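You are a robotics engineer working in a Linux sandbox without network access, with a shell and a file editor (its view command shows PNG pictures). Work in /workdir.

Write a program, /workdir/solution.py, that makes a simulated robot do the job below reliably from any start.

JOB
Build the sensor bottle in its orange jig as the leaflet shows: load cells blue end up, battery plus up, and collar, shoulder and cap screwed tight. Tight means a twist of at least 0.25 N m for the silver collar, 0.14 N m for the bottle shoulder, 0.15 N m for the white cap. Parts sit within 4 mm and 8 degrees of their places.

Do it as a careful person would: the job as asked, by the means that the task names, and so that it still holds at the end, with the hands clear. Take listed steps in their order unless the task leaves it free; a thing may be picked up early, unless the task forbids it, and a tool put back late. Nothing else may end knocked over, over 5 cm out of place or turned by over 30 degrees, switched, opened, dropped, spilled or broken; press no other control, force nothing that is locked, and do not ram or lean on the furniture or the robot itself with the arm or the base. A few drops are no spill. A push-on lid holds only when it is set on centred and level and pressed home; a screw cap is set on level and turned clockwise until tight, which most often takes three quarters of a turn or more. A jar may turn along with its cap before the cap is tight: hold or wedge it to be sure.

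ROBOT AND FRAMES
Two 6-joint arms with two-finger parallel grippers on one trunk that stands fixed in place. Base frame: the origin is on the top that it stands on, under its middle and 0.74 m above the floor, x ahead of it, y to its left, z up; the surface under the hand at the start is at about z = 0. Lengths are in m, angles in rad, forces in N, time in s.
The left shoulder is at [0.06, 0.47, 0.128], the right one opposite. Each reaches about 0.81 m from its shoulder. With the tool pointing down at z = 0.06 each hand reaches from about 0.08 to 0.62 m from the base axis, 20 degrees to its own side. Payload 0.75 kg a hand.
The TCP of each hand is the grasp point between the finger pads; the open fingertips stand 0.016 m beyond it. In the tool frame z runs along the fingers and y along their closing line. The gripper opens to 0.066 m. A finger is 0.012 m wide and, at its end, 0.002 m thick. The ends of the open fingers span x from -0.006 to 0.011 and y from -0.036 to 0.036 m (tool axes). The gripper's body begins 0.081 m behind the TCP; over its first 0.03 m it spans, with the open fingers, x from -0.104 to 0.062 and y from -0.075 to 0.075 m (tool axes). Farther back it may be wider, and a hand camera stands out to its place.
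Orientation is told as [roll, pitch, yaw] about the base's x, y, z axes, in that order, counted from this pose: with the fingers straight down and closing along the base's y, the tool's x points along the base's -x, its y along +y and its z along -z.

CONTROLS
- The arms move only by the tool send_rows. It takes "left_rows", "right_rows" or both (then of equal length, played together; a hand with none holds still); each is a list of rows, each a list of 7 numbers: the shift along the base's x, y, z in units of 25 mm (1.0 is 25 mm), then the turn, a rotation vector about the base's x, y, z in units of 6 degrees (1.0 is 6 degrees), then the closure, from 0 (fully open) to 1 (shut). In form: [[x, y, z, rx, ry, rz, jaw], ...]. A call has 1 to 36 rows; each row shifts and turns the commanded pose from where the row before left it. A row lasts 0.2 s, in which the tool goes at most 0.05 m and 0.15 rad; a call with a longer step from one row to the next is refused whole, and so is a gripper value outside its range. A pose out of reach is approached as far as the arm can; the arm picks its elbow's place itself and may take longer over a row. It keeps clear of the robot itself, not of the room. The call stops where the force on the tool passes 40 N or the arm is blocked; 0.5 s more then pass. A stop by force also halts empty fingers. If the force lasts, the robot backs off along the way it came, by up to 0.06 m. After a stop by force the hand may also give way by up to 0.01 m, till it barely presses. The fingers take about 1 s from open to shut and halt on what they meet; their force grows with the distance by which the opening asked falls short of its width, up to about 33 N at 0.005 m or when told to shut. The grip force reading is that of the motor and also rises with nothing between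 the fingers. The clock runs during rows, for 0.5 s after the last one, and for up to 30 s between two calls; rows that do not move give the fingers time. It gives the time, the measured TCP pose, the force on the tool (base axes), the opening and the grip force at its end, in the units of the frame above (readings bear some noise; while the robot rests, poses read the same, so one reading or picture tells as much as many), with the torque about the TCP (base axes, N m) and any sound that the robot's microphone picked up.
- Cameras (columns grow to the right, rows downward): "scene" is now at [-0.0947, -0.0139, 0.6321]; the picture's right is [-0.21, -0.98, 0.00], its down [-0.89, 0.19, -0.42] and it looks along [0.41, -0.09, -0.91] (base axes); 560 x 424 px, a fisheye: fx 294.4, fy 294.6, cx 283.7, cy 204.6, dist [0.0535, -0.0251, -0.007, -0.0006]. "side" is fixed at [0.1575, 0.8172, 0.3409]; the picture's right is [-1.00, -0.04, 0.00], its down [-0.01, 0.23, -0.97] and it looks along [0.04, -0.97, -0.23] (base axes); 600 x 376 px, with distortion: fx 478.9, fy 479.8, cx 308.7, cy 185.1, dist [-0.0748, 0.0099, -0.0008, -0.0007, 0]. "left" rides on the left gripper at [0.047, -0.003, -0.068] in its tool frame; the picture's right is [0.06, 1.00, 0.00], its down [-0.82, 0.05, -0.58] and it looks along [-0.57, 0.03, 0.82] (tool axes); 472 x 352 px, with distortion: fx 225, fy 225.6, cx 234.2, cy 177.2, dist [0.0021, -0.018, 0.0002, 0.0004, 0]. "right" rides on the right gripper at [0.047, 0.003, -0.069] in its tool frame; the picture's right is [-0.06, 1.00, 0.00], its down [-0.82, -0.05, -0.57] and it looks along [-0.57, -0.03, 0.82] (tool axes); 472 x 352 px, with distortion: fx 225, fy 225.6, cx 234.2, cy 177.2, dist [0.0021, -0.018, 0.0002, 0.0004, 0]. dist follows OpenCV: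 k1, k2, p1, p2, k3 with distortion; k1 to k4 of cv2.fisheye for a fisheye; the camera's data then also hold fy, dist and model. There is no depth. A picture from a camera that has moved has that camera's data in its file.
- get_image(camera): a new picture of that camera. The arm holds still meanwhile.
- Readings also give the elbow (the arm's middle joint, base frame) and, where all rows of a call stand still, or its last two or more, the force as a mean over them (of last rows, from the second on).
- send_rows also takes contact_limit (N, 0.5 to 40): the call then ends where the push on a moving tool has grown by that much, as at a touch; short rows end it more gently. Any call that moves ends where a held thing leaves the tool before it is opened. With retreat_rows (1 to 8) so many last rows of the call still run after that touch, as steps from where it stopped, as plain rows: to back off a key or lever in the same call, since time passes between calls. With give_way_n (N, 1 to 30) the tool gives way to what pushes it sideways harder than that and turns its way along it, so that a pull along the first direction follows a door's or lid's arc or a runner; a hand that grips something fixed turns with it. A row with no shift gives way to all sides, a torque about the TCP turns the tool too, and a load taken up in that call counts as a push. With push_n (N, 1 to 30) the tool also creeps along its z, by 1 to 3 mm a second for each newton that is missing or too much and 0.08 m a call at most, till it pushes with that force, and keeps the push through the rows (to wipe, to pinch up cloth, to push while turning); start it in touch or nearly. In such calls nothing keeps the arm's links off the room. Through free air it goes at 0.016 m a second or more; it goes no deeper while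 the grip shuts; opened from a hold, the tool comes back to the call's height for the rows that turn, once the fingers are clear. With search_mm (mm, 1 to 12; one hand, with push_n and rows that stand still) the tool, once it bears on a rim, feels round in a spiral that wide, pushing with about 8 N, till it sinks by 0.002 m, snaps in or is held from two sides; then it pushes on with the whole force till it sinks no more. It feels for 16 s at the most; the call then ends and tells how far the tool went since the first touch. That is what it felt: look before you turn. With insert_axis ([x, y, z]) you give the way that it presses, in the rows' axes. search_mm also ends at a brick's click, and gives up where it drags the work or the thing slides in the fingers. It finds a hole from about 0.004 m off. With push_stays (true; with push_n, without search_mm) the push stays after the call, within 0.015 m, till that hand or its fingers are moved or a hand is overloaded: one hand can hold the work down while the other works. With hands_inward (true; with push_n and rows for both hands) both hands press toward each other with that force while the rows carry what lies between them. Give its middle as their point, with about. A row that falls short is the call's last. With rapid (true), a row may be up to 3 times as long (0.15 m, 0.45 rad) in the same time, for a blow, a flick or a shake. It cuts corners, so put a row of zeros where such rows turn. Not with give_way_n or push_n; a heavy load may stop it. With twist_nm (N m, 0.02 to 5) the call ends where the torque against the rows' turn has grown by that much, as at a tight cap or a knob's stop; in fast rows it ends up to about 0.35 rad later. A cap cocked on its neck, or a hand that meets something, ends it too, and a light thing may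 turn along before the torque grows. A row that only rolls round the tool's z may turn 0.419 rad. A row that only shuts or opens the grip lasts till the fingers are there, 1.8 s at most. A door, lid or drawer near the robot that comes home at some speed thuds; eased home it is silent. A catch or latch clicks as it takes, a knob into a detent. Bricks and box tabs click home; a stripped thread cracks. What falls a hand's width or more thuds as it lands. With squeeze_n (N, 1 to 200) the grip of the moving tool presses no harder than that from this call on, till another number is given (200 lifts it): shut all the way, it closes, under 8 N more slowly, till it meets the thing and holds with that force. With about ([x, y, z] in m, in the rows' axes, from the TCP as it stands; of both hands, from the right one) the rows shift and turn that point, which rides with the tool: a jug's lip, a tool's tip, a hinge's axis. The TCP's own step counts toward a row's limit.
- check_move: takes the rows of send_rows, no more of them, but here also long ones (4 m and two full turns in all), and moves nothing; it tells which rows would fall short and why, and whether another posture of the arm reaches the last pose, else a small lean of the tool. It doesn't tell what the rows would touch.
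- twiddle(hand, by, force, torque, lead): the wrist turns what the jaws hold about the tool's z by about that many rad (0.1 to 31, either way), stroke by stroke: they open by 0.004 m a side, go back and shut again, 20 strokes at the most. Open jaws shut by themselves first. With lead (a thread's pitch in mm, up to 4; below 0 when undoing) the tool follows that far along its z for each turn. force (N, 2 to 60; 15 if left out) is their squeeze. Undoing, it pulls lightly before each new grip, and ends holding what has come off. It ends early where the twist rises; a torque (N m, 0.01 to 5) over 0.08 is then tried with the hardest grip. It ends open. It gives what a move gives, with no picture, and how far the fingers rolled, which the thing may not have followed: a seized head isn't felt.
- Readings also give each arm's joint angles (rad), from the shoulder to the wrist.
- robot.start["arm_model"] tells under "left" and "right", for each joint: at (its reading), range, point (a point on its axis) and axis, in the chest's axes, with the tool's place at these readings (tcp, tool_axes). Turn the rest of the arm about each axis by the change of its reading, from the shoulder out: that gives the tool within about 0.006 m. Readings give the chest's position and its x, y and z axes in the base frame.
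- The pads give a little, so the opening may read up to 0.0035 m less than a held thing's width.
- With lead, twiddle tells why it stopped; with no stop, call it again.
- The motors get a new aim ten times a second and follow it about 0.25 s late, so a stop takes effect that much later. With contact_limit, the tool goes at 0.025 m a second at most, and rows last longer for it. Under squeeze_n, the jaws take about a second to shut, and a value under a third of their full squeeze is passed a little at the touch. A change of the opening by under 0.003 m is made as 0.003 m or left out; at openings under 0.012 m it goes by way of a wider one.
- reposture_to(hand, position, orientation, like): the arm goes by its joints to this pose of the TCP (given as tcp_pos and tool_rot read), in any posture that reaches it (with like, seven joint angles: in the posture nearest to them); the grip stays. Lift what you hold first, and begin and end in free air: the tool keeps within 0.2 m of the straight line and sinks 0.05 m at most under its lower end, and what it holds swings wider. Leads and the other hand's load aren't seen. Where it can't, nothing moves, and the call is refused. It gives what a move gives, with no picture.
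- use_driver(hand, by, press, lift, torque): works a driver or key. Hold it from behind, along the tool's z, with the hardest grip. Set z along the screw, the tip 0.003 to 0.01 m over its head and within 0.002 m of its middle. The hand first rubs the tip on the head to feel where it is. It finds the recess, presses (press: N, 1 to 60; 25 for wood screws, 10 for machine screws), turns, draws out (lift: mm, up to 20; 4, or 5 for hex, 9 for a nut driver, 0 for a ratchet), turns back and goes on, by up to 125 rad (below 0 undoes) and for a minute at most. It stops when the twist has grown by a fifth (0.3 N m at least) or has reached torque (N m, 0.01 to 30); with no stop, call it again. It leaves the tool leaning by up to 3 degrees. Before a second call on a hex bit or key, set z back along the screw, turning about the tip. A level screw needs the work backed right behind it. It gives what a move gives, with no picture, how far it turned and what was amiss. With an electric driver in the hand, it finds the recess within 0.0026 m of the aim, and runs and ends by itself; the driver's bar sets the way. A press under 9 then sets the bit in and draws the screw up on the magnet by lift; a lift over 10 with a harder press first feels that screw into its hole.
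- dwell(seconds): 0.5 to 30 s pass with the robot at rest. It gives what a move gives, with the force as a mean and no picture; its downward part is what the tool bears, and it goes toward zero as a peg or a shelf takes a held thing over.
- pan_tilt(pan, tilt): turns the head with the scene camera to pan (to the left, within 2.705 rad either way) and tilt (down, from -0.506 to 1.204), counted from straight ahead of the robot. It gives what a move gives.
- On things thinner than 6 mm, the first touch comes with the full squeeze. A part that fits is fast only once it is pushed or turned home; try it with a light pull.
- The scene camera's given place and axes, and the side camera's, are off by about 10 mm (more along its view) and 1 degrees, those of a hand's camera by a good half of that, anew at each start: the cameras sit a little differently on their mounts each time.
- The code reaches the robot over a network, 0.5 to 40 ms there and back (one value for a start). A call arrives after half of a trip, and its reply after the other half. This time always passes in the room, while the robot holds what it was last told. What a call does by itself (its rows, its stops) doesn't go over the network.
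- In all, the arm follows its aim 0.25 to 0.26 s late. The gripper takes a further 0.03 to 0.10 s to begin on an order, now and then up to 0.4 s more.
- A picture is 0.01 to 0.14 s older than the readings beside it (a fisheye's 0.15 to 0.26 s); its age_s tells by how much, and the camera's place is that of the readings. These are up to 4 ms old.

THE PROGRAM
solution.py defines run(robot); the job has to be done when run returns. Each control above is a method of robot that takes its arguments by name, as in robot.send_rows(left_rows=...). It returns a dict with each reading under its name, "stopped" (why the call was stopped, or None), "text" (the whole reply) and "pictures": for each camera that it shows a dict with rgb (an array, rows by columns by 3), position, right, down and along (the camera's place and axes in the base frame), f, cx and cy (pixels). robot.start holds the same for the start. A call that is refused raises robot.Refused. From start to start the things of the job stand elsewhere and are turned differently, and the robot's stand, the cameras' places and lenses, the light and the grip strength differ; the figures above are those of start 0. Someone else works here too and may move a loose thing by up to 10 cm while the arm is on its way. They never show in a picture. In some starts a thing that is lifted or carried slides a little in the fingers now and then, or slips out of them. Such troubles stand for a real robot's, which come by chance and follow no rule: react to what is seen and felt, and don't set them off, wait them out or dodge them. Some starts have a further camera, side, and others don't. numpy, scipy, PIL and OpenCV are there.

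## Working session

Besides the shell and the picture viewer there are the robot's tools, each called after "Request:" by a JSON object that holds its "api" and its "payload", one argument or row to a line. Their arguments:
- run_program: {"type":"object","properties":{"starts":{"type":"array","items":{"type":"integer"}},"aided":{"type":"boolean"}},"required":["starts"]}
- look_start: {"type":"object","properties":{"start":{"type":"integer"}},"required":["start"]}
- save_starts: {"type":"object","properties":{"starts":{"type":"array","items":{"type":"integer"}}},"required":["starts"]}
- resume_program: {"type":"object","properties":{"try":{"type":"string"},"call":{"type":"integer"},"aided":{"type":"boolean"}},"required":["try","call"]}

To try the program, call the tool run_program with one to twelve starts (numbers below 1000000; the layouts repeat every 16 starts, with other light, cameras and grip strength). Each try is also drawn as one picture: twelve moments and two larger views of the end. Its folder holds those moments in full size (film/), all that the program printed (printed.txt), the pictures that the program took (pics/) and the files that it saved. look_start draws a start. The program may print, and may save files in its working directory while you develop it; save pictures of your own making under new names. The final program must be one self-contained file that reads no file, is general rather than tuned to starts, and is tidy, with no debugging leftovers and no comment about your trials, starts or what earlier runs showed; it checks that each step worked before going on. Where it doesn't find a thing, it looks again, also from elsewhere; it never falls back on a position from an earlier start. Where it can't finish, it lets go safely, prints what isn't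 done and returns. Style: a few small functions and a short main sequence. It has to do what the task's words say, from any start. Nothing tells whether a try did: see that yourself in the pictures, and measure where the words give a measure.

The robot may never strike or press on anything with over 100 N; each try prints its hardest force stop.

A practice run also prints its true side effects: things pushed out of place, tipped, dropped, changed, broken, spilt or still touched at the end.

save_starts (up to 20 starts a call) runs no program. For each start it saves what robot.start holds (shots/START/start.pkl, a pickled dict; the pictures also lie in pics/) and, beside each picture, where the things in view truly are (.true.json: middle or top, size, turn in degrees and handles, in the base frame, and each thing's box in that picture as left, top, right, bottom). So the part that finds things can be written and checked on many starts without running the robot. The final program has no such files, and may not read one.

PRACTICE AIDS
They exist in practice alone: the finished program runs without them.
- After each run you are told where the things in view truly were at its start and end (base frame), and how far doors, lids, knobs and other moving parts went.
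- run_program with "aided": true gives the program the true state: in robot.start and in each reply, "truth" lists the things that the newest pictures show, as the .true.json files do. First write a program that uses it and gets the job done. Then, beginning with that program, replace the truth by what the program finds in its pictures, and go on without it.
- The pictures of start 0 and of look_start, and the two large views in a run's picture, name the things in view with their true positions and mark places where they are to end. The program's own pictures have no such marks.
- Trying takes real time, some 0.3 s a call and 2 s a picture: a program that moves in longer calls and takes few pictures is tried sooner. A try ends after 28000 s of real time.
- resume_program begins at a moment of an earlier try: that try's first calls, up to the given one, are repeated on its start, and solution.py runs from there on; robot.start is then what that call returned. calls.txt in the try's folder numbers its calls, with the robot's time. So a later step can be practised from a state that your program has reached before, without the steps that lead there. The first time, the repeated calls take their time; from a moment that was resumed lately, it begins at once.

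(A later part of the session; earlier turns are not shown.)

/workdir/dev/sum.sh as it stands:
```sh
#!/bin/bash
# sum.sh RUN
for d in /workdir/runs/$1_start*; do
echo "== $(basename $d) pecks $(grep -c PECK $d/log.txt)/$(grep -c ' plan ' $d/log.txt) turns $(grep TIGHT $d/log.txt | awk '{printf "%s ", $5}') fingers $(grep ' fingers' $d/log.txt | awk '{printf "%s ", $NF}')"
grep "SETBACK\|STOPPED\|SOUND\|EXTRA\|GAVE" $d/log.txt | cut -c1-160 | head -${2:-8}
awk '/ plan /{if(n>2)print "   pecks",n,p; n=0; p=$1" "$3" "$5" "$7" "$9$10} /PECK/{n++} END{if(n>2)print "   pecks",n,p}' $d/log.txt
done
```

Request:
{"api": "run_program", "payload": {
  "starts": [51,36,42,47,37,44],
  "aided": true
}}

```text
start 51: the program ran to its end; ended at 1723 s after 1522 calls; force stops 0; side effects: none; picture: runs/043_start51/film.png
truly, at the start (base frame, m): load cell middle [0.275, 0.177, 0.038], turned 0.0 degrees; black grip pad middle [0.331, 0.177, 0.051], turned 180.0 degrees; load cell middle [0.275, 0.122, 0.038], turned 0.0 degrees; black grip pad middle [0.331, 0.122, 0.051], turned 180.0 degrees; load cell middle [0.275, 0.067, 0.038], turned 0.0 degrees; black grip pad middle [0.331, 0.067, 0.051], turned 180.0 degrees; load cell middle [0.275, 0.012, 0.038], turned 0.0 degrees; black grip pad middle [0.331, 0.012, 0.051], turned 180.0 degrees; brass weight middle [0.37, -0.225, 0.062], turned -90.0 degrees; purple sensor board middle [0.154, -0.132, 0.007], turned -48.0 degrees; yellow battery middle [0.431, -0.204, 0.011], turned -153.0 degrees; teal light ring middle [0.254, -0.551, 0.005], turned -116.0 degrees; silver collar middle [0.425, -0.053, 0.015], turned -146.0 degrees; bottle shoulder middle [0.263, -0.436, 0.025], turned -138.0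 degrees; white cap middle [0.272, -0.231, 0.009], turned 132.0 degrees; bottle frame middle [0.305, -0.12, 0.066], turned -90.0 degrees
truly, at the end (base frame, m): load cell middle [0.306, -0.103, 0.058], turned -90.0 degrees; black grip pad middle [0.279, -0.12, 0.072], turned 179.0 degrees; load cell middle [0.289, -0.12, 0.058], turned 0.0 degrees; black grip pad middle [0.306, -0.094, 0.072], turned 89.0 degrees; load cell middle [0.305, -0.136, 0.058], turned 90.0 degrees; black grip pad middle [0.305, -0.146, 0.072], turned -91.0 degrees; load cell middle [0.322, -0.12, 0.058], turned 0.0 degrees; black grip pad middle [0.331, -0.12, 0.072], turned 0.0 degrees; brass weight middle [0.306, -0.12, 0.082], turned -54.0 degrees; purple sensor board middle [0.306, -0.12, 0.147], turned -50.0 degrees; yellow battery middle [0.305, -0.12, 0.153], turned -150.0 degrees; teal light ring middle [0.305, -0.12, 0.185], turned -42.0 degrees; silver collar middle [0.305, -0.12, 0.131], turned 101.0 degrees; bottle shoulder middle [0.305, -0.12, 0.163], turned -51.0 degrees; white cap middle [0.305, -0.12, 0.198], turned 117.0 degrees; oscilloscope scale knob middle [0.559, -0.645, 0.115], turned to 0.0 degrees (shut 0.0, open 270.0)
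truly, parts that move: oscilloscope scale knob turns from 0 (shut) to 270 (open) degrees: 0 at the start, 0 to 0 on the way, 0 at the end; oscilloscope level knob turns from 0 (shut) to 270 (open) degrees: 0 at the start, 0 to 0 on the way, 0 at the end

start 36: the program ran to its end; ended at 2089 s after 1857 calls; force stops 0; side effects: none; picture: runs/043_start36/film.png
truly, at the start (base frame, m): load cell middle [0.275, 0.227, 0.038], turned 0.0 degrees; black grip pad middle [0.331, 0.227, 0.051], turned 180.0 degrees; load cell middle [0.275, 0.172, 0.038], turned 0.0 degrees; black grip pad middle [0.331, 0.172, 0.051], turned 180.0 degrees; load cell middle [0.275, 0.117, 0.038], turned 0.0 degrees; black grip pad middle [0.331, 0.117, 0.051], turned 180.0 degrees; load cell middle [0.275, 0.062, 0.038], turned 0.0 degrees; black grip pad middle [0.331, 0.062, 0.051], turned 180.0 degrees; brass weight middle [0.37, -0.175, 0.062], turned -90.0 degrees; purple sensor board middle [0.109, -0.338, 0.007], turned 53.0 degrees; yellow battery middle [0.117, -0.083, 0.011], turned -64.0 degrees; teal light ring middle [0.426, -0.006, 0.005], turned 146.0 degrees; silver collar middle [0.191, -0.06, 0.015], turned 159.0 degrees; bottle shoulder middle [0.255, -0.333, 0.025], turned -92.0 degrees; white cap middle [0.162, -0.141, 0.009], turned -161.0 degrees; bottle frame middle [0.305, -0.07, 0.066], turned -90.0 degrees
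truly, at the end (base frame, m): load cell middle [0.288, -0.07, 0.058], turned -1.0 degrees; black grip pad middle [0.331, -0.071, 0.072], turned -2.0 degrees; load cell middle [0.305, -0.053, 0.058], turned -91.0 degrees; black grip pad middle [0.306, -0.044, 0.072], turned 88.0 degrees; load cell middle [0.304, -0.086, 0.058], turned 89.0 degrees; black grip pad middle [0.279, -0.07, 0.072], turned 179.0 degrees; load cell middle [0.321, -0.07, 0.058], turned 179.0 degrees; black grip pad middle [0.304, -0.096, 0.072], turned -92.0 degrees; brass weight middle [0.305, -0.07, 0.082], turned -59.0 degrees; purple sensor board middle [0.305, -0.07, 0.147], turned 41.0 degrees; yellow battery middle [0.306, -0.07, 0.153], turned -111.0 degrees; teal light ring middle [0.305, -0.071, 0.185], turned 142.0 degrees; silver collar middle [0.305, -0.07, 0.131], turned 67.0 degrees; bottle shoulder middle [0.305, -0.07, 0.163], turned -65.0 degrees; white cap middle [0.305, -0.07, 0.198], turned 178.0 degrees; oscilloscope scale knob middle [0.559, -0.595, 0.115], turned to 0.0 degrees (shut 0.0, open 270.0)
truly, parts that move: oscilloscope scale knob turns from 0 (shut) to 270 (open) degrees: 0 at the start, 0 to 0 on the way, 0 at the end; oscilloscope level knob turns from 0 (shut) to 270 (open) degrees: 0 at the start, 0 to 0 on the way, 0 at the end; oscilloscope time knob turns from 0 (shut) to 270 (open) degrees: 0 at the start, 0 to 0 on the way, 0 at the end

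start 42: the program ran to its end; ended at 1642 s after 1469 calls; force stops 0; side effects: none; picture: runs/043_start42/film.png
truly, at the start (base frame, m): load cell middle [0.275, 0.328, 0.038], turned 0.0 degrees; black grip pad middle [0.331, 0.327, 0.051], turned 180.0 degrees; load cell middle [0.275, 0.273, 0.038], turned 0.0 degrees; black grip pad middle [0.331, 0.272, 0.051], turned 180.0 degrees; load cell middle [0.275, 0.218, 0.038], turned 0.0 degrees; black grip pad middle [0.331, 0.217, 0.051], turned 180.0 degrees; load cell middle [0.275, 0.163, 0.038], turned 0.0 degrees; black grip pad middle [0.331, 0.162, 0.051], turned 180.0 degrees; brass weight middle [0.37, -0.075, 0.062], turned -90.0 degrees; purple sensor board middle [0.336, -0.184, 0.007], turned 43.0 degrees; yellow battery middle [0.463, -0.046, 0.011], turned 69.0 degrees; teal light ring middle [0.179, -0.153, 0.005], turned 25.0 degrees; silver collar middle [0.148, -0.011, 0.015], turned 15.0 degrees; bottle shoulder middle [0.457, 0.066, 0.025], turned 10.0 degrees; white cap middle [0.427, -0.128, 0.009], turned -178.0 degrees; oscilloscope scale knob middle [0.559, -0.495, 0.115], turned to 0.0 degrees (shut 0.0, open 270.0)
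truly, at the end (base frame, m): load cell middle [0.305, 0.013, 0.058], turned -91.0 degrees; black grip pad middle [0.306, 0.056, 0.072], turned 88.0 degrees; load cell middle [0.305, 0.046, 0.058], turned -91.0 degrees; black grip pad middle [0.331, 0.03, 0.072], turned -2.0 degrees; load cell middle [0.288, 0.03, 0.058], turned 179.0 degrees; black grip pad middle [0.279, 0.031, 0.072], turned 177.0 degrees; load cell middle [0.321, 0.03, 0.058], turned -1.0 degrees; black grip pad middle [0.304, 0.004, 0.072], turned -91.0 degrees; brass weight middle [0.305, 0.03, 0.082], turned -97.0 degrees; purple sensor board middle [0.305, 0.03, 0.147], turned 71.0 degrees; yellow battery middle [0.305, 0.03, 0.153], turned 67.0 degrees; teal light ring middle [0.305, 0.03, 0.186], turned 35.0 degrees; silver collar middle [0.305, 0.03, 0.131], turned 19.0 degrees; bottle shoulder middle [0.305, 0.03, 0.163], turned -22.0 degrees; white cap middle [0.305, 0.03, 0.198], turned -178.0 degrees; oscilloscope scale knob middle [0.559, -0.495, 0.115], turned to 0.0 degrees (shut 0.0, open 270.0)
truly, parts that move: oscilloscope scale knob turns from 0 (shut) to 270 (open) degrees: 0 at the start, 0 to 0 on the way, 0 at the end

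start 47: the program ran to its end; ended at 1545 s after 1346 calls; force stops 0; side effects: none; picture: runs/043_start47/film.png
truly, at the start (base frame, m): load cell middle [0.175, 0.328, 0.038], turned 0.0 degrees; black grip pad middle [0.231, 0.327, 0.051], turned 180.0 degrees; load cell middle [0.175, 0.273, 0.038], turned 0.0 degrees; black grip pad middle [0.231, 0.272, 0.051], turned 180.0 degrees; load cell middle [0.175, 0.218, 0.038], turned 0.0 degrees; black grip pad middle [0.231, 0.217, 0.051], turned 180.0 degrees; load cell middle [0.175, 0.163, 0.038], turned 0.0 degrees; black grip pad middle [0.231, 0.162, 0.051], turned 180.0 degrees; brass weight middle [0.27, -0.075, 0.062], turned -90.0 degrees; purple sensor board middle [0.056, -0.319, 0.007], turned 96.0 degrees; yellow battery middle [0.364, -0.153, 0.011], turned -69.0 degrees; teal light ring middle [0.253, -0.319, 0.005], turned 147.0 degrees; silver collar middle [0.122, -0.106, 0.015], turned -143.0 degrees; bottle shoulder middle [-0.057, -0.153, 0.025], turned 114.0 degrees; white cap middle [0.108, 0.038, 0.009], turned -142.0 degrees; oscilloscope scale knob middle [0.459, -0.495, 0.115], turned to 0.0 degrees (shut 0.0, open 270.0)
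truly, at the end (base frame, m): load cell middle [0.189, 0.03, 0.058], turned 179.0 degrees; black grip pad middle [0.231, 0.029, 0.072], turned -2.0 degrees; load cell middle [0.222, 0.03, 0.058], turned -1.0 degrees; black grip pad middle [0.206, 0.056, 0.072], turned 89.0 degrees; load cell middle [0.205, 0.014, 0.058], turned -91.0 degrees; black grip pad middle [0.204, 0.004, 0.072], turned -91.0 degrees; load cell middle [0.205, 0.047, 0.058], turned -91.0 degrees; black grip pad middle [0.179, 0.03, 0.072], turned 179.0 degrees; brass weight middle [0.205, 0.03, 0.082], turned -76.0 degrees; purple sensor board middle [0.206, 0.03, 0.147], turned 83.0 degrees; yellow battery middle [0.206, 0.029, 0.153], turned -115.0 degrees; teal light ring middle [0.205, 0.03, 0.186], turned 127.0 degrees; silver collar middle [0.205, 0.03, 0.131], turned -171.0 degrees; bottle shoulder middle [0.205, 0.03, 0.163], turned -69.0 degrees; white cap middle [0.205, 0.03, 0.198], turned -134.0 degrees; oscilloscope scale knob middle [0.459, -0.495, 0.115], turned to 0.0 degrees (shut 0.0, open 270.0)
truly, parts that move: oscilloscope scale knob turns from 0 (shut) to 270 (open) degrees: 0 at the start, 0 to 0 on the way, 0 at the end; oscilloscope level knob turns from 0 (shut) to 270 (open) degrees: 0 at the start, 0 to 0 on the way, 0 at the end

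start 37: the program ran to its end; ended at 1170 s after 963 calls; force stops 0; side effects: none; picture: runs/043_start37/film.png
truly, at the start (base frame, m): load cell middle [0.225, 0.227, 0.038], turned 0.0 degrees; black grip pad middle [0.281, 0.227, 0.051], turned 180.0 degrees; load cell middle [0.225, 0.172, 0.038], turned 0.0 degrees; black grip pad middle [0.281, 0.172, 0.051], turned 180.0 degrees; load cell middle [0.225, 0.117, 0.038], turned 0.0 degrees; black grip pad middle [0.281, 0.117, 0.051], turned 180.0 degrees; load cell middle [0.225, 0.062, 0.038], turned 0.0 degrees; black grip pad middle [0.281, 0.062, 0.051], turned 180.0 degrees; brass weight middle [0.32, -0.175, 0.062], turned -90.0 degrees; purple sensor board middle [0.137, -0.079, 0.007], turned -81.0 degrees; yellow battery middle [0.273, -0.333, 0.011], turned -31.0 degrees; teal light ring middle [0.181, -0.358, 0.005], turned -13.0 degrees; silver collar middle [0.381, 0.089, 0.015], turned -173.0 degrees; bottle shoulder middle [0.233, -0.234, 0.025], turned -112.0 degrees; white cap middle [0.148, -0.213, 0.009], turned 43.0 degrees; bottle frame middle [0.255, -0.07, 0.066], turned -90.0 degrees
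truly, at the end (base frame, m): load cell middle [0.238, -0.07, 0.058], turned 180.0 degrees; black grip pad middle [0.28, -0.07, 0.072], turned 0.0 degrees; load cell middle [0.255, -0.054, 0.058], turned -90.0 degrees; black grip pad middle [0.255, -0.045, 0.072], turned 90.0 degrees; load cell middle [0.254, -0.087, 0.058], turned -90.0 degrees; black grip pad middle [0.229, -0.07, 0.072], turned 180.0 degrees; load cell middle [0.271, -0.07, 0.058], turned 0.0 degrees; black grip pad middle [0.255, -0.096, 0.072], turned -90.0 degrees; brass weight middle [0.254, -0.071, 0.082], turned -62.0 degrees; purple sensor board middle [0.254, -0.071, 0.147], turned -150.0 degrees; yellow battery middle [0.254, -0.071, 0.153], turned -16.0 degrees; teal light ring middle [0.181, -0.358, 0.005], turned -13.0 degrees; silver collar middle [0.255, -0.07, 0.131], turned 137.0 degrees; bottle shoulder middle [0.231, -0.233, 0.025], turned -130.0 degrees; white cap middle [0.148, -0.213, 0.009], turned 43.0 degrees; bottle frame middle [0.255, -0.07, 0.066], turned -90.0 degrees
truly, parts that move: oscilloscope scale knob turns from 0 (shut) to 270 (open) degrees: 0 at the start, 0 to 0 on the way, 0 at the end
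Stopped, as a move was refused: row 1 steps farther than a row can; nothing moved.  Not done: shoulder, ring, cap.

start 44: the program ran to its end; ended at 1582 s after 1414 calls; force stops 0; side effects: none; picture: runs/043_start44/film.png
truly, at the start (base frame, m): load cell middle [0.225, 0.328, 0.038], turned 0.0 degrees; black grip pad middle [0.281, 0.327, 0.051], turned 180.0 degrees; load cell middle [0.225, 0.273, 0.038], turned 0.0 degrees; black grip pad middle [0.281, 0.272, 0.051], turned 180.0 degrees; load cell middle [0.225, 0.218, 0.038], turned 0.0 degrees; black grip pad middle [0.281, 0.217, 0.051], turned 180.0 degrees; load cell middle [0.225, 0.163, 0.038], turned 0.0 degrees; black grip pad middle [0.281, 0.162, 0.051], turned 180.0 degrees; brass weight middle [0.32, -0.075, 0.062], turned -90.0 degrees; purple sensor board middle [0.291, -0.162, 0.007], turned -94.0 degrees; yellow battery middle [0.202, -0.102, 0.011], turned -147.0 degrees; teal light ring middle [0.24, -0.33, 0.005], turned 12.0 degrees; silver collar middle [0.113, 0.148, 0.015], turned 52.0 degrees; bottle shoulder middle [0.097, -0.017, 0.025], turned 130.0 degrees; white cap middle [0.15, -0.156, 0.009], turned -171.0 degrees; oscilloscope scale knob middle [0.509, -0.495, 0.115], turned to 0.0 degrees (shut 0.0, open 270.0)
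truly, at the end (base frame, m): load cell middle [0.239, 0.03, 0.058], turned 179.0 degrees; black grip pad middle [0.281, 0.029, 0.072], turned -1.0 degrees; load cell middle [0.272, 0.03, 0.058], turned -1.0 degrees; black grip pad middle [0.229, 0.031, 0.072], turned 179.0 degrees; load cell middle [0.255, 0.014, 0.058], turned -91.0 degrees; black grip pad middle [0.256, 0.056, 0.072], turned 89.0 degrees; load cell middle [0.256, 0.047, 0.058], turned -91.0 degrees; black grip pad middle [0.255, 0.004, 0.072], turned -91.0 degrees; brass weight middle [0.255, 0.03, 0.082], turned -95.0 degrees; purple sensor board middle [0.255, 0.029, 0.147], turned -65.0 degrees; yellow battery middle [0.255, 0.029, 0.153], turned -178.0 degrees; teal light ring middle [0.255, 0.029, 0.186], turned 142.0 degrees; silver collar middle [0.255, 0.03, 0.131], turned 40.0 degrees; bottle shoulder middle [0.255, 0.03, 0.163], turned 167.0 degrees; white cap middle [0.255, 0.03, 0.198], turned -180.0 degrees; oscilloscope scale knob middle [0.509, -0.495, 0.115], turned to 0.0 degrees (shut 0.0, open 270.0)
truly, parts that move: oscilloscope scale knob turns from 0 (shut) to 270 (open) degrees: 0 at the start, 0 to 0 on the way, 0 at the end; oscilloscope level knob turns from 0 (shut) to 270 (open) degrees: 0 at the start, 0 to 0 on the way, 0 at the end
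```

```bash
/workdir/dev/sum.sh 043
```

```text
== 043_start36 pecks 39/24 turns 3.05 2.01 2.06  fingers 1.00/230 1.00/254 0)] 109)] 
 659 SETBACK the pad does not go into its place [([0.331, -0.071, 0.072], 0.0, 0)]
 688 SETBACK the pad is not seen in its place [([0.331, 0.172, 0.051], 180.0, 2)]
1154 EXTRA send_rows right hand out of reach, approached as far as the arm can row 6 (row 6: the arm would meet the robot's body; short by 0.006 m and 0.0 rad)
1157 EXTRA send_rows right hand out of reach, approached as far as the arm can row 1 (row 1: the arm would meet the robot's body; short by 0.006 m and 0.0 rad)
1158 EXTRA send_rows right hand out of reach, approached as far as the arm can row 1 (row 1: the arm would meet the robot's body; short by 0.006 m and 0.0 rad)
1159 SETBACK the fingers do not hold the board [([0.065, -0.285, 0.007], 58.0, 0)]
1290 EXTRA send_rows right hand out of reach, approached as far as the arm can row 3 (row 3: the arm would meet the robot's body; short by 0.004 m and 0.0 rad)
1291 EXTRA send_rows right hand out of reach, approached as far as the arm can row 1 (row 1: the arm would meet the robot's body; short by 0.005 m and 0.0 rad)
   pecks 3 296 cell left t22 direct
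   pecks 11 461 pad left t-15 direct
   pecks 6 692 pad left t-10 direct
   pecks 3 786 pad right t15 direct
== 043_start37 pecks 14/15 turns 3.10  fingers 1.00/238 1.00/217 109)] 109)] 
 413 SETBACK the pad is not seen in its place [([0.255, -0.045, 0.072], 90.0, 0)]
 919 EXTRA send_rows right hand out of reach, approached as far as the arm can row 4 (row 4: the arm would meet the robot's body; short by 0.007 m and 0.0 rad)
 920 EXTRA send_rows right hand out of reach, approached as far as the arm can row 1 (row 1: the arm would meet the robot's body; short by 0.006 m and 0.0 rad)
 921 EXTRA send_rows right hand out of reach, approached as far as the arm can row 1 (row 1: the arm would meet the robot's body; short by 0.007 m and 0.017 rad
 922 EXTRA send_rows right hand out of reach, approached as far as the arm can row 1 (row 1: the arm would meet the robot's body; short by 0.007 m and 0.017 rad
 924 EXTRA send_rows right hand out of reach, approached as far as the arm can row 1 (row 1: the arm would meet the robot's body; short by 0.01 m and 0.035 rad)
 925 EXTRA send_rows right hand out of reach, approached as far as the arm can row 1 (row 1: the arm would meet the robot's body; short by 0.009 m and 0.035 rad
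 926 SETBACK the fingers do not hold the shoulder [([0.231, -0.233, 0.025], -130.0, 109)]
== 043_start42 pecks 22/18 turns 3.08 1.99 2.06  fingers 1.00/217 1.00/259 
 872 SETBACK the board is not seen in its place [([0.304, 0.029, 0.147], 72.0, 0)]
 988 STOPPED send_rows stopped in row 2 (left hand): the held thing left the tool; the commanded pose is now the measured one
 988 EXTRA send_rows stopped in row 2 (left hand) the held thing left the tool; the commanded pose is now the measured one
 988 SETBACK the left arm stopped: stopped in row 2 (left hand): the held thing left the tool; the commanded pose is now the measured one [([0.125, 0.096, 0.026
   pecks 4 148 cell left t22 direct
   pecks 3 396 pad left t5 direct
== 043_start44 pecks 21/17 turns 3.06 2.00 2.07  fingers 1.00/254 1.00/213 
   pecks 3 286 pad left t5 direct
== 043_start47 pecks 18/17 turns 3.08 2.01 2.07  fingers 1.00/220 1.00/224 
== 043_start51 pecks 21/20 turns 3.06 2.02 2.14  fingers 1.00/246 1.00/190 3)] 0)] 
 326 SETBACK the fingers do not hold the pad [([0.33, 0.177, 0.051], 180.0, 3)]
 601 SETBACK the fingers do not hold the collar [([0.4, -0.101, 0.015], -148.0, 0)]
 928 SETBACK the board is not seen in its place [([0.304, -0.121, 0.147], -49.0, 0)]
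   pecks 3 493 pad right t5 direct
```

```bash
cd /workdir/dev; wc -l *.py; cat a_base.py e_arm.py
```

```text
  151 a_base.py
  272 b_vis.py
  108 c_shapes.py
   19 crop.py
   86 d_calib.py
   46 dry.py
  148 e_arm.py
    4 ed.py
  112 f_plan.py
  166 g_grips.py
  109 h_find.py
  174 i_bench.py
  275 j_steps.py
   58 k_main.py
   15 mont.py
   27 off.py
   35 plan_all.py
   11 plan_early.py
   41 t0.py
    6 t4.py
   11 t5.py
   10 t6.py
   10 t7.py
   16 t8.py
   15 t9.py
   76 tools.py
   85 z_debug.py
 2086 total
"""Builds the sensor bottle in its jig with two arms.

Every part has a small 3D model.  The models are fitted to the edges in the hand cameras'
pictures, which tells where a part and its place truly are; the arms are then corrected
until the two line up.  Lengths are in metres, poses are 4 x 4 matrices.
"""
from collections import namedtuple
from contextlib import suppress
from copy import copy
from functools import cache
from itertools import product

import cv2
import numpy as np
from scipy.ndimage import maximum_filter
from scipy.optimize import linear_sum_assignment
from scipy.spatial import cKDTree
from scipy.spatial.transform import Rotation

MM = 0.001
DEG = np.pi / 180
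X, Y, Z = np.eye(3)
TOOL_DOWN = np.diag([-1.0, 1.0, -1.0])


# ---------------------------------------------------------------- poses

def pose(shift=(0, 0, 0), turn=(0, 0, 0)):
    """A pose from a shift and a rotation vector or matrix."""
    T = np.eye(4)
    T[:3, :3] = turn if np.ndim(turn) == 2 else cv2.Rodrigues(np.array(turn, float))[0]
    T[:3, 3] = shift
    return T


def inv(T):
    return pose(-T[:3, :3].T @ T[:3, 3], T[:3, :3].T)


def apply(T, points):
    return np.asarray(points) @ T[:3, :3].T + T[:3, 3]


def rotvec(R):
    return Rotation.from_matrix(R[:3, :3]).as_rotvec()


def gap(A, B):
    """The shift and the turn that take pose A to pose B."""
    return np.r_[B[:3, 3] - A[:3, 3], rotvec(B[:3, :3] @ A[:3, :3].T)]


def moved(T, step):
    """Pose T after a shift and a turn about its own origin."""
    return pose(T[:3, 3] + step[:3], pose(turn=step[3:])[:3, :3] @ T[:3, :3])


def norm(v):
    return np.linalg.norm(v, axis=-1)


def unit(v):
    return v / (norm(v)[..., None] + 1e-12)


def raised(T, height):
    return pose(Z * height) @ T


def angle_about(axis, a, b):
    """The turn about the axis that takes direction a toward direction b."""
    return np.arctan2(axis @ np.cross(a, b), a @ b - (a @ axis) * (b @ axis))


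def tool_pose(reading, side):
    R = Rotation.from_euler("xyz", reading[side + "_tool_rot"]).as_matrix()
    return pose(reading[side + "_tcp_pos"], R @ TOOL_DOWN)


class Chain:
    """The kinematics of one arm."""

    def __init__(self, start, side):
        model = start["arm_model"][side]
        used = [i for i, axis in enumerate(model["axis"]) if any(axis)]
        chest = np.array(start["chest position"])
        self.zero = np.array(model["at"])[used]
        self.range = np.array(model["range"])[used]
        self.points = np.array(model["point"])[used] + chest
        self.axes = unit(np.array(model["axis"])[used])
        R = Rotation.from_matrix(np.array(model["tool_axes"]).T).as_matrix()
        self.tool = pose(model["tcp"] + chest, R)
        self.shoulder = self.points[1]

    def links(self, q):
        """How the links have moved from where the model tells them."""
        T, result = np.eye(4), []
        for axis, point, angle in zip(self.axes, self.points, q - self.zero):
            link = pose(turn=axis * angle)
            link[:3, 3] = point - link[:3, :3] @ point
            T = T @ link
            result.append(T)
        return np.array(result)

    def forward(self, q):
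        return self.links(q)[-1] @ self.tool

    def joint_axes(self, q):
        """A point on each joint's axis, and its direction."""
        links = self.links(q)
        return (np.einsum("nij,nj->ni", links[:, :3, :3], self.points) + links[:, :3, 3],
                np.einsum("nij,nj->ni", links[:, :3, :3], self.axes))

    def jacobian(self, q, point):
        """How each joint shifts this point of the tool, and turns the tool."""
        points, axes = self.joint_axes(q)
        return np.c_[np.cross(axes, point - points), axes].T

    def levers(self, q):
        """The lever by which the hand's weight works on each joint."""
        return self.jacobian(q, apply(self.forward(q), [0, 0, -0.1]))[2]

    def inverse(self, goal, forward=None, rounds=3):
        """The joint angles at which forward() gives this pose of the tool, or None."""
        aim = goal
        for _ in range(rounds - 1):
            q = self.ideal_inverse(aim)
            if q is None:
                return None
            aim = goal @ inv((forward or self.forward)(q)) @ aim
        return self.ideal_inverse(aim)

    def ideal_inverse(self, goal):
        def turned(*joints):
            return np.linalg.multi_dot([np.eye(3)] + [pose(turn=axes[i] * turns[i])[:3, :3] for i in joints])

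        axes, turns, z = self.axes, np.zeros(6), self.tool[:3, 2]
        shoulder, elbow, wrist = self.points[[1, 2, 4]]
        whole = goal @ inv(self.tool)
        upper, fore, reach = elbow - shoulder, wrist - elbow, apply(whole, wrist) - shoulder
        bend = (reach @ reach - upper @ upper - fore @ fore) / (2 * norm(upper) * norm(fore))
        if abs(bend) >= 1:
            return None
        turns[0] = angle_about(axes[0], wrist - shoulder, reach)
        turns[2] = np.arccos(bend) - angle_about(axes[2], upper, fore)
        turns[1] = angle_about(axes[1], upper + turned(2) @ fore, reach @ turned(0))
        rest = turned(0, 1, 2).T @ whole[:3, :3]
        turns[3] = angle_about(axes[3], z, rest @ z)
        turns[4] = angle_about(axes[4], z, rest @ z @ turned(3))
        turns[5] = angle_about(axes[5], axes[4], rest @ axes[4] @ turned(3, 4))
        return (self.zero + turns + np.pi) % (2 * np.pi) - np.pi


# ---------------------------------------------------------------- moving an arm

class Setback(Exception):
    """A step did not work out."""


class Arm:
    """One arm.  Each joint sags and trails its command by a dead band; the moves make up for both."""

    SAG = np.array([0, 39, 30, 80, 60, 0]) / 1000
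    BAND = np.array([4, 10, 8, 3, 3.3, 4.4]) / 1000
    ROW = np.r_[[25 * MM] * 3, [6 * DEG] * 3]
    OPEN = 66

    def __init__(self, robot, side):
        self.robot, self.side, self.chain = robot, side, Chain(robot.start, side)
        self.read(robot.start)
        self.lead, self.bias, self.jaw, self.held = np.zeros(6), np.zeros(6), 0.0, None
        self.spin = np.sign(self.chain.axes[5] @ self.chain.tool[:3, 2])
        self.told_mount = inv(tool_pose(robot.start, side)) @ View(robot.start["pictures"][side]).T
        self.calibration = Calibration(self.chain, self.told_mount)

    @property
    def tool(self):
        return self.calibration.tool(self.q)

    def read(self, reply):
        self.reply = reply
        self.q = self.chain.inverse(tool_pose(reply, self.side))
        self.width = reply[self.side + "_gripper_width"] / MM

    def command(self, aim):
        """The pose to command so that the arm, sagging, comes to these joint angles."""
        return self.chain.forward(aim + self.SAG * self.chain.levers(aim) + self.bias)

    def send(self, aims, **options):
        """Commands these joint angles in turn.  Returns why the arm stopped short, if it did."""
        poses = [self.command(aim) for aim in [self.q + self.lead, *aims]]
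        rows = [[*(gap(a, b) / self.ROW), self.jaw] for a, b in zip(poses, poses[1:])]
        for i in range(0, len(rows), 36):
            try:
                self.read(self.robot.send_rows(**{self.side + "_rows": rows[i:i + 36]}, **options))
            except self.robot.Refused as refusal:
                raise Setback(f"a move was refused: {refusal}") from refusal
            if self.reply["stopped"]:
                self.lead = np.zeros(6)
                return self.reply["stopped"]
        self.lead = aims[-1] - self.q
        return None

    def follow(self, path, stride=35):
        """Goes through these joint angles, by so many millimetres a row at the most."""
        aims, q, lead = [], self.q, np.clip(self.lead, -self.BAND, self.BAND)
        for goal in path:
            lead = np.where(np.abs(goal - q) > 0.7 * self.BAND + 0.002, np.sign(goal - q) * self.BAND, lead)
            rows = int(self.sweep(q, goal) / (stride * MM) * 1.4) + 1
            shares = np.linspace(0, 1, rows + 1)[1:]
            shares = 0.6 * shares + 0.4 * (1 - np.cos(np.pi * shares)) / 2
            aims += [q + lead + (goal - q) * share for share in shares]
            q = goal
        stopped = self.send(aims)
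        lead = np.clip(self.lead, -self.BAND, self.BAND)
        self.lead, self.bias = lead, 0.9 * (self.bias + self.lead - lead)
        if stopped:
            raise Setback(f"the {self.side} arm stopped: {stopped}")

    def sweep(self, a, b):
        """How far the hand travels between two postures; a turn counts as at a 0.27 m radius."""
        poses = [self.chain.forward(q) for q in np.linspace(a, b, 5)]
        steps = [gap(p, q) for p, q in zip(poses, poses[1:])]
        return 4 * max(max(norm(step[:3]), 0.27 * norm(step[3:])) for step in steps)

    def joints(self, goal):
        q = self.calibration.joints(goal)
        if q is None:
            raise Setback(f"out of the {self.side} arm's reach")
        return q

    def go(self, goal, within=3, stride=12):
        """Takes the tool straight to this pose, till it is within so many millimetres."""
        for _ in range(4):
            start = self.tool
            step = gap(start, goal)
            if norm(step[:3]) < within * MM and norm(step[3:]) < 0.4 * within * DEG:
                return
            legs = int(norm(step[:3]) / 0.03) + 1
            self.follow([self.joints(moved(start, step * (i + 1) / legs)) for i in range(legs)], stride)

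    def lower(self, goal, point=(0, 0, 0), within=0.4):
        """Comes down on this pose in small steps, steering the given point of the tool, till it is
        there or stands on something.  Returns how far above the pose it has stopped.

        The joints that lower the hand never turn back, so only the first has a dead band to cross.
        """
        spot = apply(goal, point)
        slopes = self.chain.jacobian(self.q, spot)
        swing, pressing = slopes[:3, 0], -slopes[2] @ self.lead - np.abs(slopes[2]) @ self.BAND
        for i in range(40):
            tool = self.tool
            miss, turn = spot - apply(tool, point), gap(tool, goal)[3:]
            if miss[2] > -within * MM or pressing > 8 * MM:
                break
            aside, drop = miss @ unit(swing), np.clip(-0.35 * miss[2], 0.8 * MM, 6 * MM)
            if abs(aside) > within * MM and miss[2] > -2.5 * MM and i < 16:
                drop = 0
            along = np.clip(0.7 * (miss * [1, 1, 0] - aside * unit(swing)), -0.5 * drop, 0.5 * drop)
            turn *= 0.5 * (miss[2] < -5 * MM and norm(turn) > 0.7 * DEG)
            aim = self.lead + self.joints(moved(tool @ pose(point), np.r_[along - Z * drop, turn]) @ inv(pose(point)))
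            lead = np.clip(aim[0] - self.q[0], -0.007, 0.007)
            if abs(aside) > 0.75 * within * MM:
                aim[0] += 0.5 * aside / norm(swing) + np.sign(aside) * max(0, 0.003 - np.sign(aside) * lead)
            else:
                aim[0] -= 0.3 * lead
            if self.send([aim]):
                break
            sunk = apply(tool, point)[2] - apply(self.tool, point)[2]
            pressing = max(min(pressing, 0), pressing + drop - 1.15 * max(sunk, 0))
            note("   step", None, None, "h %.1f drop %.1f sunk %.1f pressing %.1f fz %.1f" % (-miss[2] / MM - sunk / MM, drop / MM, sunk / MM, pressing / MM, self.reply[self.side + "_force"][2]))
        return apply(self.tool, point)[2] - spot[2]

    def roll(self, angle):
        """Turns the wrist alone, clockwise as seen from above."""
        steps = np.linspace(0, angle, int(abs(angle) / 0.14) + 2)[1:]
        self.send([self.q + self.lead + np.eye(6)[5] * self.spin * step for step in steps])

    @property
    def twist(self):
        return self.reply[self.side + "_wrist_torque"][2]

    def grip(self, width, squeeze=200):
        """Sets the opening in millimetres."""
        self.jaw = float(np.clip(1 - width / self.OPEN, 0, 1))
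        self.send([self.q + self.lead] * 3, squeeze_n=squeeze)

    def look(self):
        """A picture from the hand's camera, which is placed where the calibration puts it."""
        view = View(self.robot.get_image(camera=self.side)["pictures"][self.side])
        view.T = self.tool @ self.calibration.mount
        if self.held:
            self.held.T = self.tool @ self.held.in_hand
        return view

    @property
    def fingers(self):
        """The fingers as the hand's camera sees them."""
        return Body(Mesh(finger_faces(self.width) + knuckle_faces(self.width)), inv(self.calibration.mount))
```

```bash
cd /workdir/dev; cat f_plan.py g_grips.py
```

```text
# ---------------------------------------------------------------- keeping clear of things

class Thing:
    """Something on the table: its pose, and for a part, the place where it rests."""

    def __init__(self, kind, T, place=None):
        self.kind, self.T, self.place, self.mesh = kind, T, place, mesh_of(kind)
        self.grip = self.grasp = self.in_hand = None
        self.last_places, self.mishaps, self.twists, self.turns = [place], [], [], 0

    @property
    def cloud(self):
        return apply(self.T, cloud_of(self.kind, SPACING.get(self.kind, 2.5)))


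@cache
def mesh_of(kind):
    return Mesh(SHAPES[kind])


@cache
def cloud_of(kind, spacing):
    return mesh_of(kind).cloud(spacing)


@cache
def hand_cloud(width):
    """Points on a hand with this opening, and the room that each of them needs."""
    body = block(0, 0, 76, 150, -111, -81, "finger") + block(-21, 0, 166, 56, -150, -81, "finger")
    body += block(0, 0, 80, 90, -240, -111, "finger") + block(50, 0, 24, 24, -81, -56, "finger")
    knuckles = loft(rectangle(0, width / 2 + 24, -81, 60, 36), rectangle(0, width / 2 + 12.3, -26, 34, 16), "finger")
    clouds = [Mesh(finger_faces(width)).cloud(2.5), Mesh(mirrored(knuckles)).cloud(8), Mesh(body).cloud(16)]
    return np.concatenate(clouds), np.repeat([0, 4 * MM, 8 * MM], [len(cloud) for cloud in clouds])


class Space:
    """What is in one arm's way."""

    def __init__(self, bench, arm, without=()):
        other = bench.other(arm)
        clouds = [thing.cloud for thing in bench.things if thing not in (*without, arm.held)]
        if other not in without:
            clouds.append(apply(other.tool, hand_cloud(other.OPEN)[0]))
        self.arm, self.tree = arm, cKDTree(np.concatenate(clouds))

    def room(self, q, width, load=None):
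        """How near the hand, the points that it carries and the forearm come to anything."""
        points, needs = hand_cloud(round(width))
        if load is not None:
            points, needs = np.r_[points, load], np.r_[needs, np.zeros(len(load))]
        forearm = np.linspace(*self.arm.chain.joint_axes(q)[0][[2, 4]], 8)
        points, needs = apply(self.arm.calibration.tool(q), points), np.r_[needs, [0.04] * 8]
        near = np.r_[self.tree.query(points, distance_upper_bound=0.04)[0],
                     self.tree.query(forearm, distance_upper_bound=0.08)[0]]
        return min(0.03, (np.minimum(near, np.r_[points, forearm][:, 2]) - needs).min())

    def passable(self, a, b, load, ends):
        """Whether the way from posture a to b keeps clear; near the route's ends less room will do."""
        count = int(self.arm.sweep(a, b) / 0.012) + 2
        for q in np.linspace(a, b, count)[np.argsort(np.arange(count) * 0.618 % 1)]:
            tip = self.arm.chain.forward(q)[:3, 3]
            needed = min(0.022, *(0.7 * room + 0.2 * norm(tip - place) for place, room in ends))
            if self.room(q, self.arm.width, load) < needed:
                return False
        return True

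    def route(self, goal):
        """Postures that lead the arm to the goal posture without touching anything."""
        arm, rng = self.arm, np.random.default_rng(0)
        load = apply(arm.held.in_hand, cloud_of(arm.held.kind, 4)) if arm.held else None
        ends = [(arm.chain.forward(q)[:3, 3], self.room(q, arm.width, load)) for q in (arm.q, goal)]
        if self.passable(arm.q, goal, load, ends):
            return [goal]
        exits = [arm.q], [goal]
        for i in range(120):
            found, others = exits[i % 2], exits[1 - i % 2]
            noise = rng.normal(size=6) * [0.2, 0.2, 0.2, 0.2, 0.2, 0.6] * np.clip((i - 5) / 30, 0, 1.5)
            q = found[0] + noise + (0.1 + 0.1 * (i // 2 % 4)) * np.array([0, -1, 0, 0, 0.7, 0])
            q = np.clip(q, LIMITS[0], LIMITS[1])
            if not self.passable(found[0], q, load, ends):
                continue
            found.append(q)
            for other in sorted(others, key=lambda other: norm(other - q))[:3]:
                if self.passable(q, other, load, ends):
                    return [q, other][::1 - 2 * (i % 2)] + [goal]
        raise Setback(f"the {arm.side} arm finds no free way")


LIMITS = np.array([[-1.2, -1.2, 0.42, -2.4, 0.25, -2.95], [2.7, 1.1, 2.75, 2.4, 2.12, 2.95]])
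SPACING = {"frame": 1.5, "cell": 1.5, "pad": 2, "rack": 4, "jig": 4, "leaflet": 6, "scope": 10, "bin": 12,
           "mast": 8, "foot": 8}
FOOT = (placed(lathe([(112, 0), (112, 2.4), (0, 2.4)], "black", steps=8), pose(turn=Z * 22.5 * DEG))
        + block(-138.5, 0, 117, 115, 0, 2.41, "black") + block(-132, 0, 113, 81, 2.4, 50, "black")
        + lathe([(62, 2.4), (62, 78.5), (0, 78.5)], "black", steps=24))
SHAPES.update({
    "leaflet": [([(0, -210, 0), (135, -210, 265), (135, 210, 265), (0, 210, 0)], "white")],
    "scope": block(60, -35, 150, 310, 0, 165, "metal") + block(-15, 0, 1, 185, 42, 145, "black"),
    "bin": block(0, 0, 240, 160, 0, 125, "blue"),
    "mast": lathe([(58, 0), (58, 12), (0, 12)], "black")
    + loft(rectangle(0, 0, 0, 75, 70), rectangle(-190, 0, 600, 60, 55), "black"),
    "foot": FOOT + lathe([(62, 78.5), (62, 170), (0, 170)], "black", steps=24),
})


def strain(q):
    """How near a posture is to the limits of the joints; None beyond them."""
    if q is None or np.any(q < LIMITS[0]) or np.any(q > LIMITS[1]):
        return None
    left = np.minimum(q - LIMITS[0], LIMITS[1] - q)
    return np.sum(np.clip(1 - left / [0.3, 0.2, 0.3, 1.2, 0.15, 0.8], 0, 1) ** 2) + 0.05 * q[5] ** 2


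# ---------------------------------------------------------------- choosing arms and grips

class Grip:
    """One way to pinch a kind of part.  Its grasps differ only by turns under which the part looks the same."""

    def __init__(self, width, gape, tilt, cost, grasps):
        self.width, self.gape, self.tilt, self.cost, self.grasps = width, gape, tilt, cost, grasps


def grips(width, gape, height, holds, sides=(0,), alike=15, off_axis=0, cost=0):
    """Grips of this width at this height of a part, in millimetres and degrees.

    Each hold is the hand's tilt toward its camera's side and the point of the fingers (x, z) that
    lies on the part's axis; the first hold is preferred.
    """
    for rank, (tilt, x, z) in enumerate(holds):
        hand = pose(Z * height * MM, -Y * tilt * DEG) @ pose(turn=TOOL_DOWN) @ pose(-np.array([x, 0, z]) * MM)
        for side in sides:
            grasps = [pose(X * off_axis * MM, Z * (side + yaw) * DEG) @ hand for yaw in range(0, 360, alike)]
            yield Grip(width, gape, tilt, cost + 0.12 * rank, grasps)


GRIPS = {
    "weight": [*grips(14, 30, 104, [(tilt, 3, 9) for tilt in (10, 0, 20, 30, 40)])],
    "cell": [*grips(12, 20, 57, [(-4, 8, 11), (-12, 6, 11), (22, 0.5, 11), (30, 1, 11), (-20, 6, 11)], alike=180),
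             *grips(12, 20, 57, [(40, 1.5, 11), (-30, 5, 11)], alike=180, cost=0.8),
             *grips(12, 20, 57, [(50, 2, 11)], alike=180, cost=2)],
    "pad": [*grips(7.5, 13, 85, [(tilt, 3, 12.5) for tilt in (5, 0, 10, -5, 15, -10, -15, 20)], (90, 270), 360, 2),
            *grips(7.5, 13, 85, [(tilt, 3, 12.5) for tilt in (30, -25)], (90, 270), 360, 2, cost=1.5)],
    "collar": [*grips(50, 66, 20, [(0, 1, 8), (15, 3, 8), (30, 3, 8), (45, 3, 8)])],
    "board": [*grips(30.6, 39, 10, [(tilt, 3, 12) for tilt in (0, 10, 20, 30, 40)])],
    "battery": [*grips(24.2, 40, 16.5, [(tilt, 3, 13) for tilt in (0, 10, 20, 30, 40)])],
    "shoulder": [*grips(25.8, 42, 70, [(0, 1, 7), (20, 3, 10), (74, 4, 10), (-64, 2, 10), (82, 4, 10), (-74, 2, 10),
                                       (56, 4, 10), (-56, 2, 10), (95, 5, 10), (-95, -1, 10), (109, 7.5, 10)]),
                 *grips(61.6, 66, 16, [(tilt, 3, 10) for tilt in (109, -109, 90, -90, 128, -128, 75, -143)], cost=0.7)],
    "ring": [*grips(42.4, 58, 5, [(tilt, 3, 13.5) for tilt in (0, 10, 20, 30, 40)])],
    "cap": [*grips(33.6, 50, 9, [(0, 1, 11), (15, 3, 11), (30, 3, 11), (45, 3, 11)])],
}
LYING = pose([-0.0373, 0, 0.0379], Y * 109 * DEG)


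class Place:
    """Where a part rests, and on or in what.

    The part has to rise by the depth to come free, and comes and goes by way of the gate.
    It is let go the drop above its rest.  On a thread, it needs the twist to be tight.
    """

    def __init__(self, T, depth=0.008, holder=None, way_out=Z * 0.012, drop=0, thread=(0, 0, 0)):
        self.T, self.depth, self.holder, self.drop = T, depth, holder, drop
        self.twist, self.turns, self.sink = thread
        self.release, self.hover = raised(T, drop), raised(T, depth + 0.008)
        self.gate = pose(way_out) @ self.hover


def best_grasp(space, place, grip):
    """The cost and the grasp with which the arm is best at ease at this place."""
    arm, gape, rated, best = space.arm, grip.gape, [], (np.inf, None)
    if place.twist and abs(grip.tilt) > 50:
        return best
    for grasp in grip.grasps:
        if apply(place.release @ grasp, hand_cloud(gape)[0][::10])[:, 2].min() < 0:
            continue
        postures = []
        for T in (place.release, place.gate, place.hover):
            postures.append(arm.calibration.joints(T @ grasp, 2))
            if strain(postures[-1]) is None:
                break
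        else:
            rated.append((max(map(strain, postures)), postures, grasp))
    for cost, postures, grasp in sorted(rated, key=lambda entry: entry[0]):
        if cost >= best[0] - 0.1:
            break
        if space.room(postures[0], gape) > 0.7 * MM:
            rooms = [space.room(q, gape) for q in postures]
            cost += 1.5 * np.exp(-min(rooms) / 0.003) + np.exp(-rooms[1] / 0.01)
            if min(rooms) > 0.7 * MM and cost < best[0]:
                best = cost, grasp
    return best


def free_spots(bench, part, count=5):
    """Well spread points on the table that lie clear of all other things, best for both arms first."""
    grid = np.mgrid[-0.1:0.5:0.02, -0.4:0.4:0.02, 0:1].reshape(3, -1).T
    others = np.concatenate([thing.cloud for thing in bench.things if thing is not part])
    clear = cKDTree(others[others[:, 2] < 0.15] * [1, 1, 0]).query(grid)[0]
    far = np.array([norm((grid - arm.chain.shoulder)[:, :2]) for arm in bench.arms])
    worth = np.minimum(clear, 0.1) - 0.5 * np.maximum(far.max(0), 0.52) - 1e3 * (clear < 0.05)
    worth -= np.maximum(0, 0.12 - grid[:, 0]) + 2 * np.maximum(0, 0.3 - far.min(0))
    spots = []
    for _ in range(count):
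        spots.append(grid[worth.argmax()])
        worth -= norm(grid - spots[-1]) < 0.07
    return spots


def table_places(bench, part):
    places = [Place(pose(spot)) for spot in free_spots(bench, part)]
    if part.T[2, 2] < 0.5:
        places += [Place(place.T @ turn @ LYING) for place in places[:3] for turn in QUARTERS]
    return places


def stopovers(bench, part):
    """Places where the part can wait for another grip or the other arm."""
    if part.kind in bench.slots:
        return bench.free(bench.sockets[part.kind] + bench.slots[part.kind])
    return table_places(bench, part)


Leg = namedtuple("Leg", "arm grip take put place")


class Planner:
    """Finds out how one part is best moved."""

    STOPOVER = 1.5

    def __init__(self, bench, part):
        self.bench, self.part, self.ease = bench, part, cache(best_grasp)
        self.spaces = [Space(bench, arm, [part, *bench.arms]) for arm in bench.arms]

    def leg(self, source, goal, limit):
        """The cost and the best leg from one place to another, if there is one that costs less than the limit."""
        found = None
        for grip, space in product(GRIPS[self.part.kind], self.spaces):
            cost = grip.cost + 0.5 * self.part.mishaps.count((space.arm, grip))
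            if cost < limit and cost + self.ease(space, source, grip)[0] < limit:
                (taking, take), (putting, put) = self.ease(space, source, grip), self.ease(space, goal, grip)
                if cost + taking + putting < limit:
                    limit, found = cost + taking + putting, Leg(space.arm, grip, take, put, goal)
        return limit, found

    def way(self, target):
        """The cost and the first leg of the easiest way to the target."""
        costs, firsts = {place: np.inf for place in [target, *stopovers(self.bench, self.part)]}, {}
        place, spent = self.part.place, 0
        while place is not target and spent < np.inf:
            for goal in costs:
                before = spent + self.STOPOVER * (goal is not target)
                cost, leg = self.leg(place, goal, min(costs[goal], costs[target]) - before)
                if leg:
                    costs[goal], firsts[goal] = before + cost, firsts.get(place, leg)
            place = min(costs, key=costs.get)
            spent = costs.pop(place)
        return spent, firsts.get(target)

    def first_leg(self, target):
        cost, leg = self.way(target)
        if leg is None:
            raise Setback(f"there is no way to bring the {self.part.kind} to its place")
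        note("plan", None, None, self.part.kind, cost, describe(leg, target))
        return leg


def next_pair(bench, kind):
    """Pairs the waiting parts of this kind with the free slots.  Returns the most awkward pair that has a fair way."""
    slots = bench.free(bench.slots[kind])
    planners = [Planner(bench, part) for part in bench.all(kind) if part.place not in bench.slots[kind]]
    costs = np.array([[planner.leg(planner.part.place, slot, 3)[0] for slot in slots] for planner in planners])
    for row, column in sorted(zip(*linear_sum_assignment(costs)), key=lambda pair: -costs[pair]):
        if planners[row].way(slots[column])[0] < 4:
            break
    return planners[row].part, slots[column]
```

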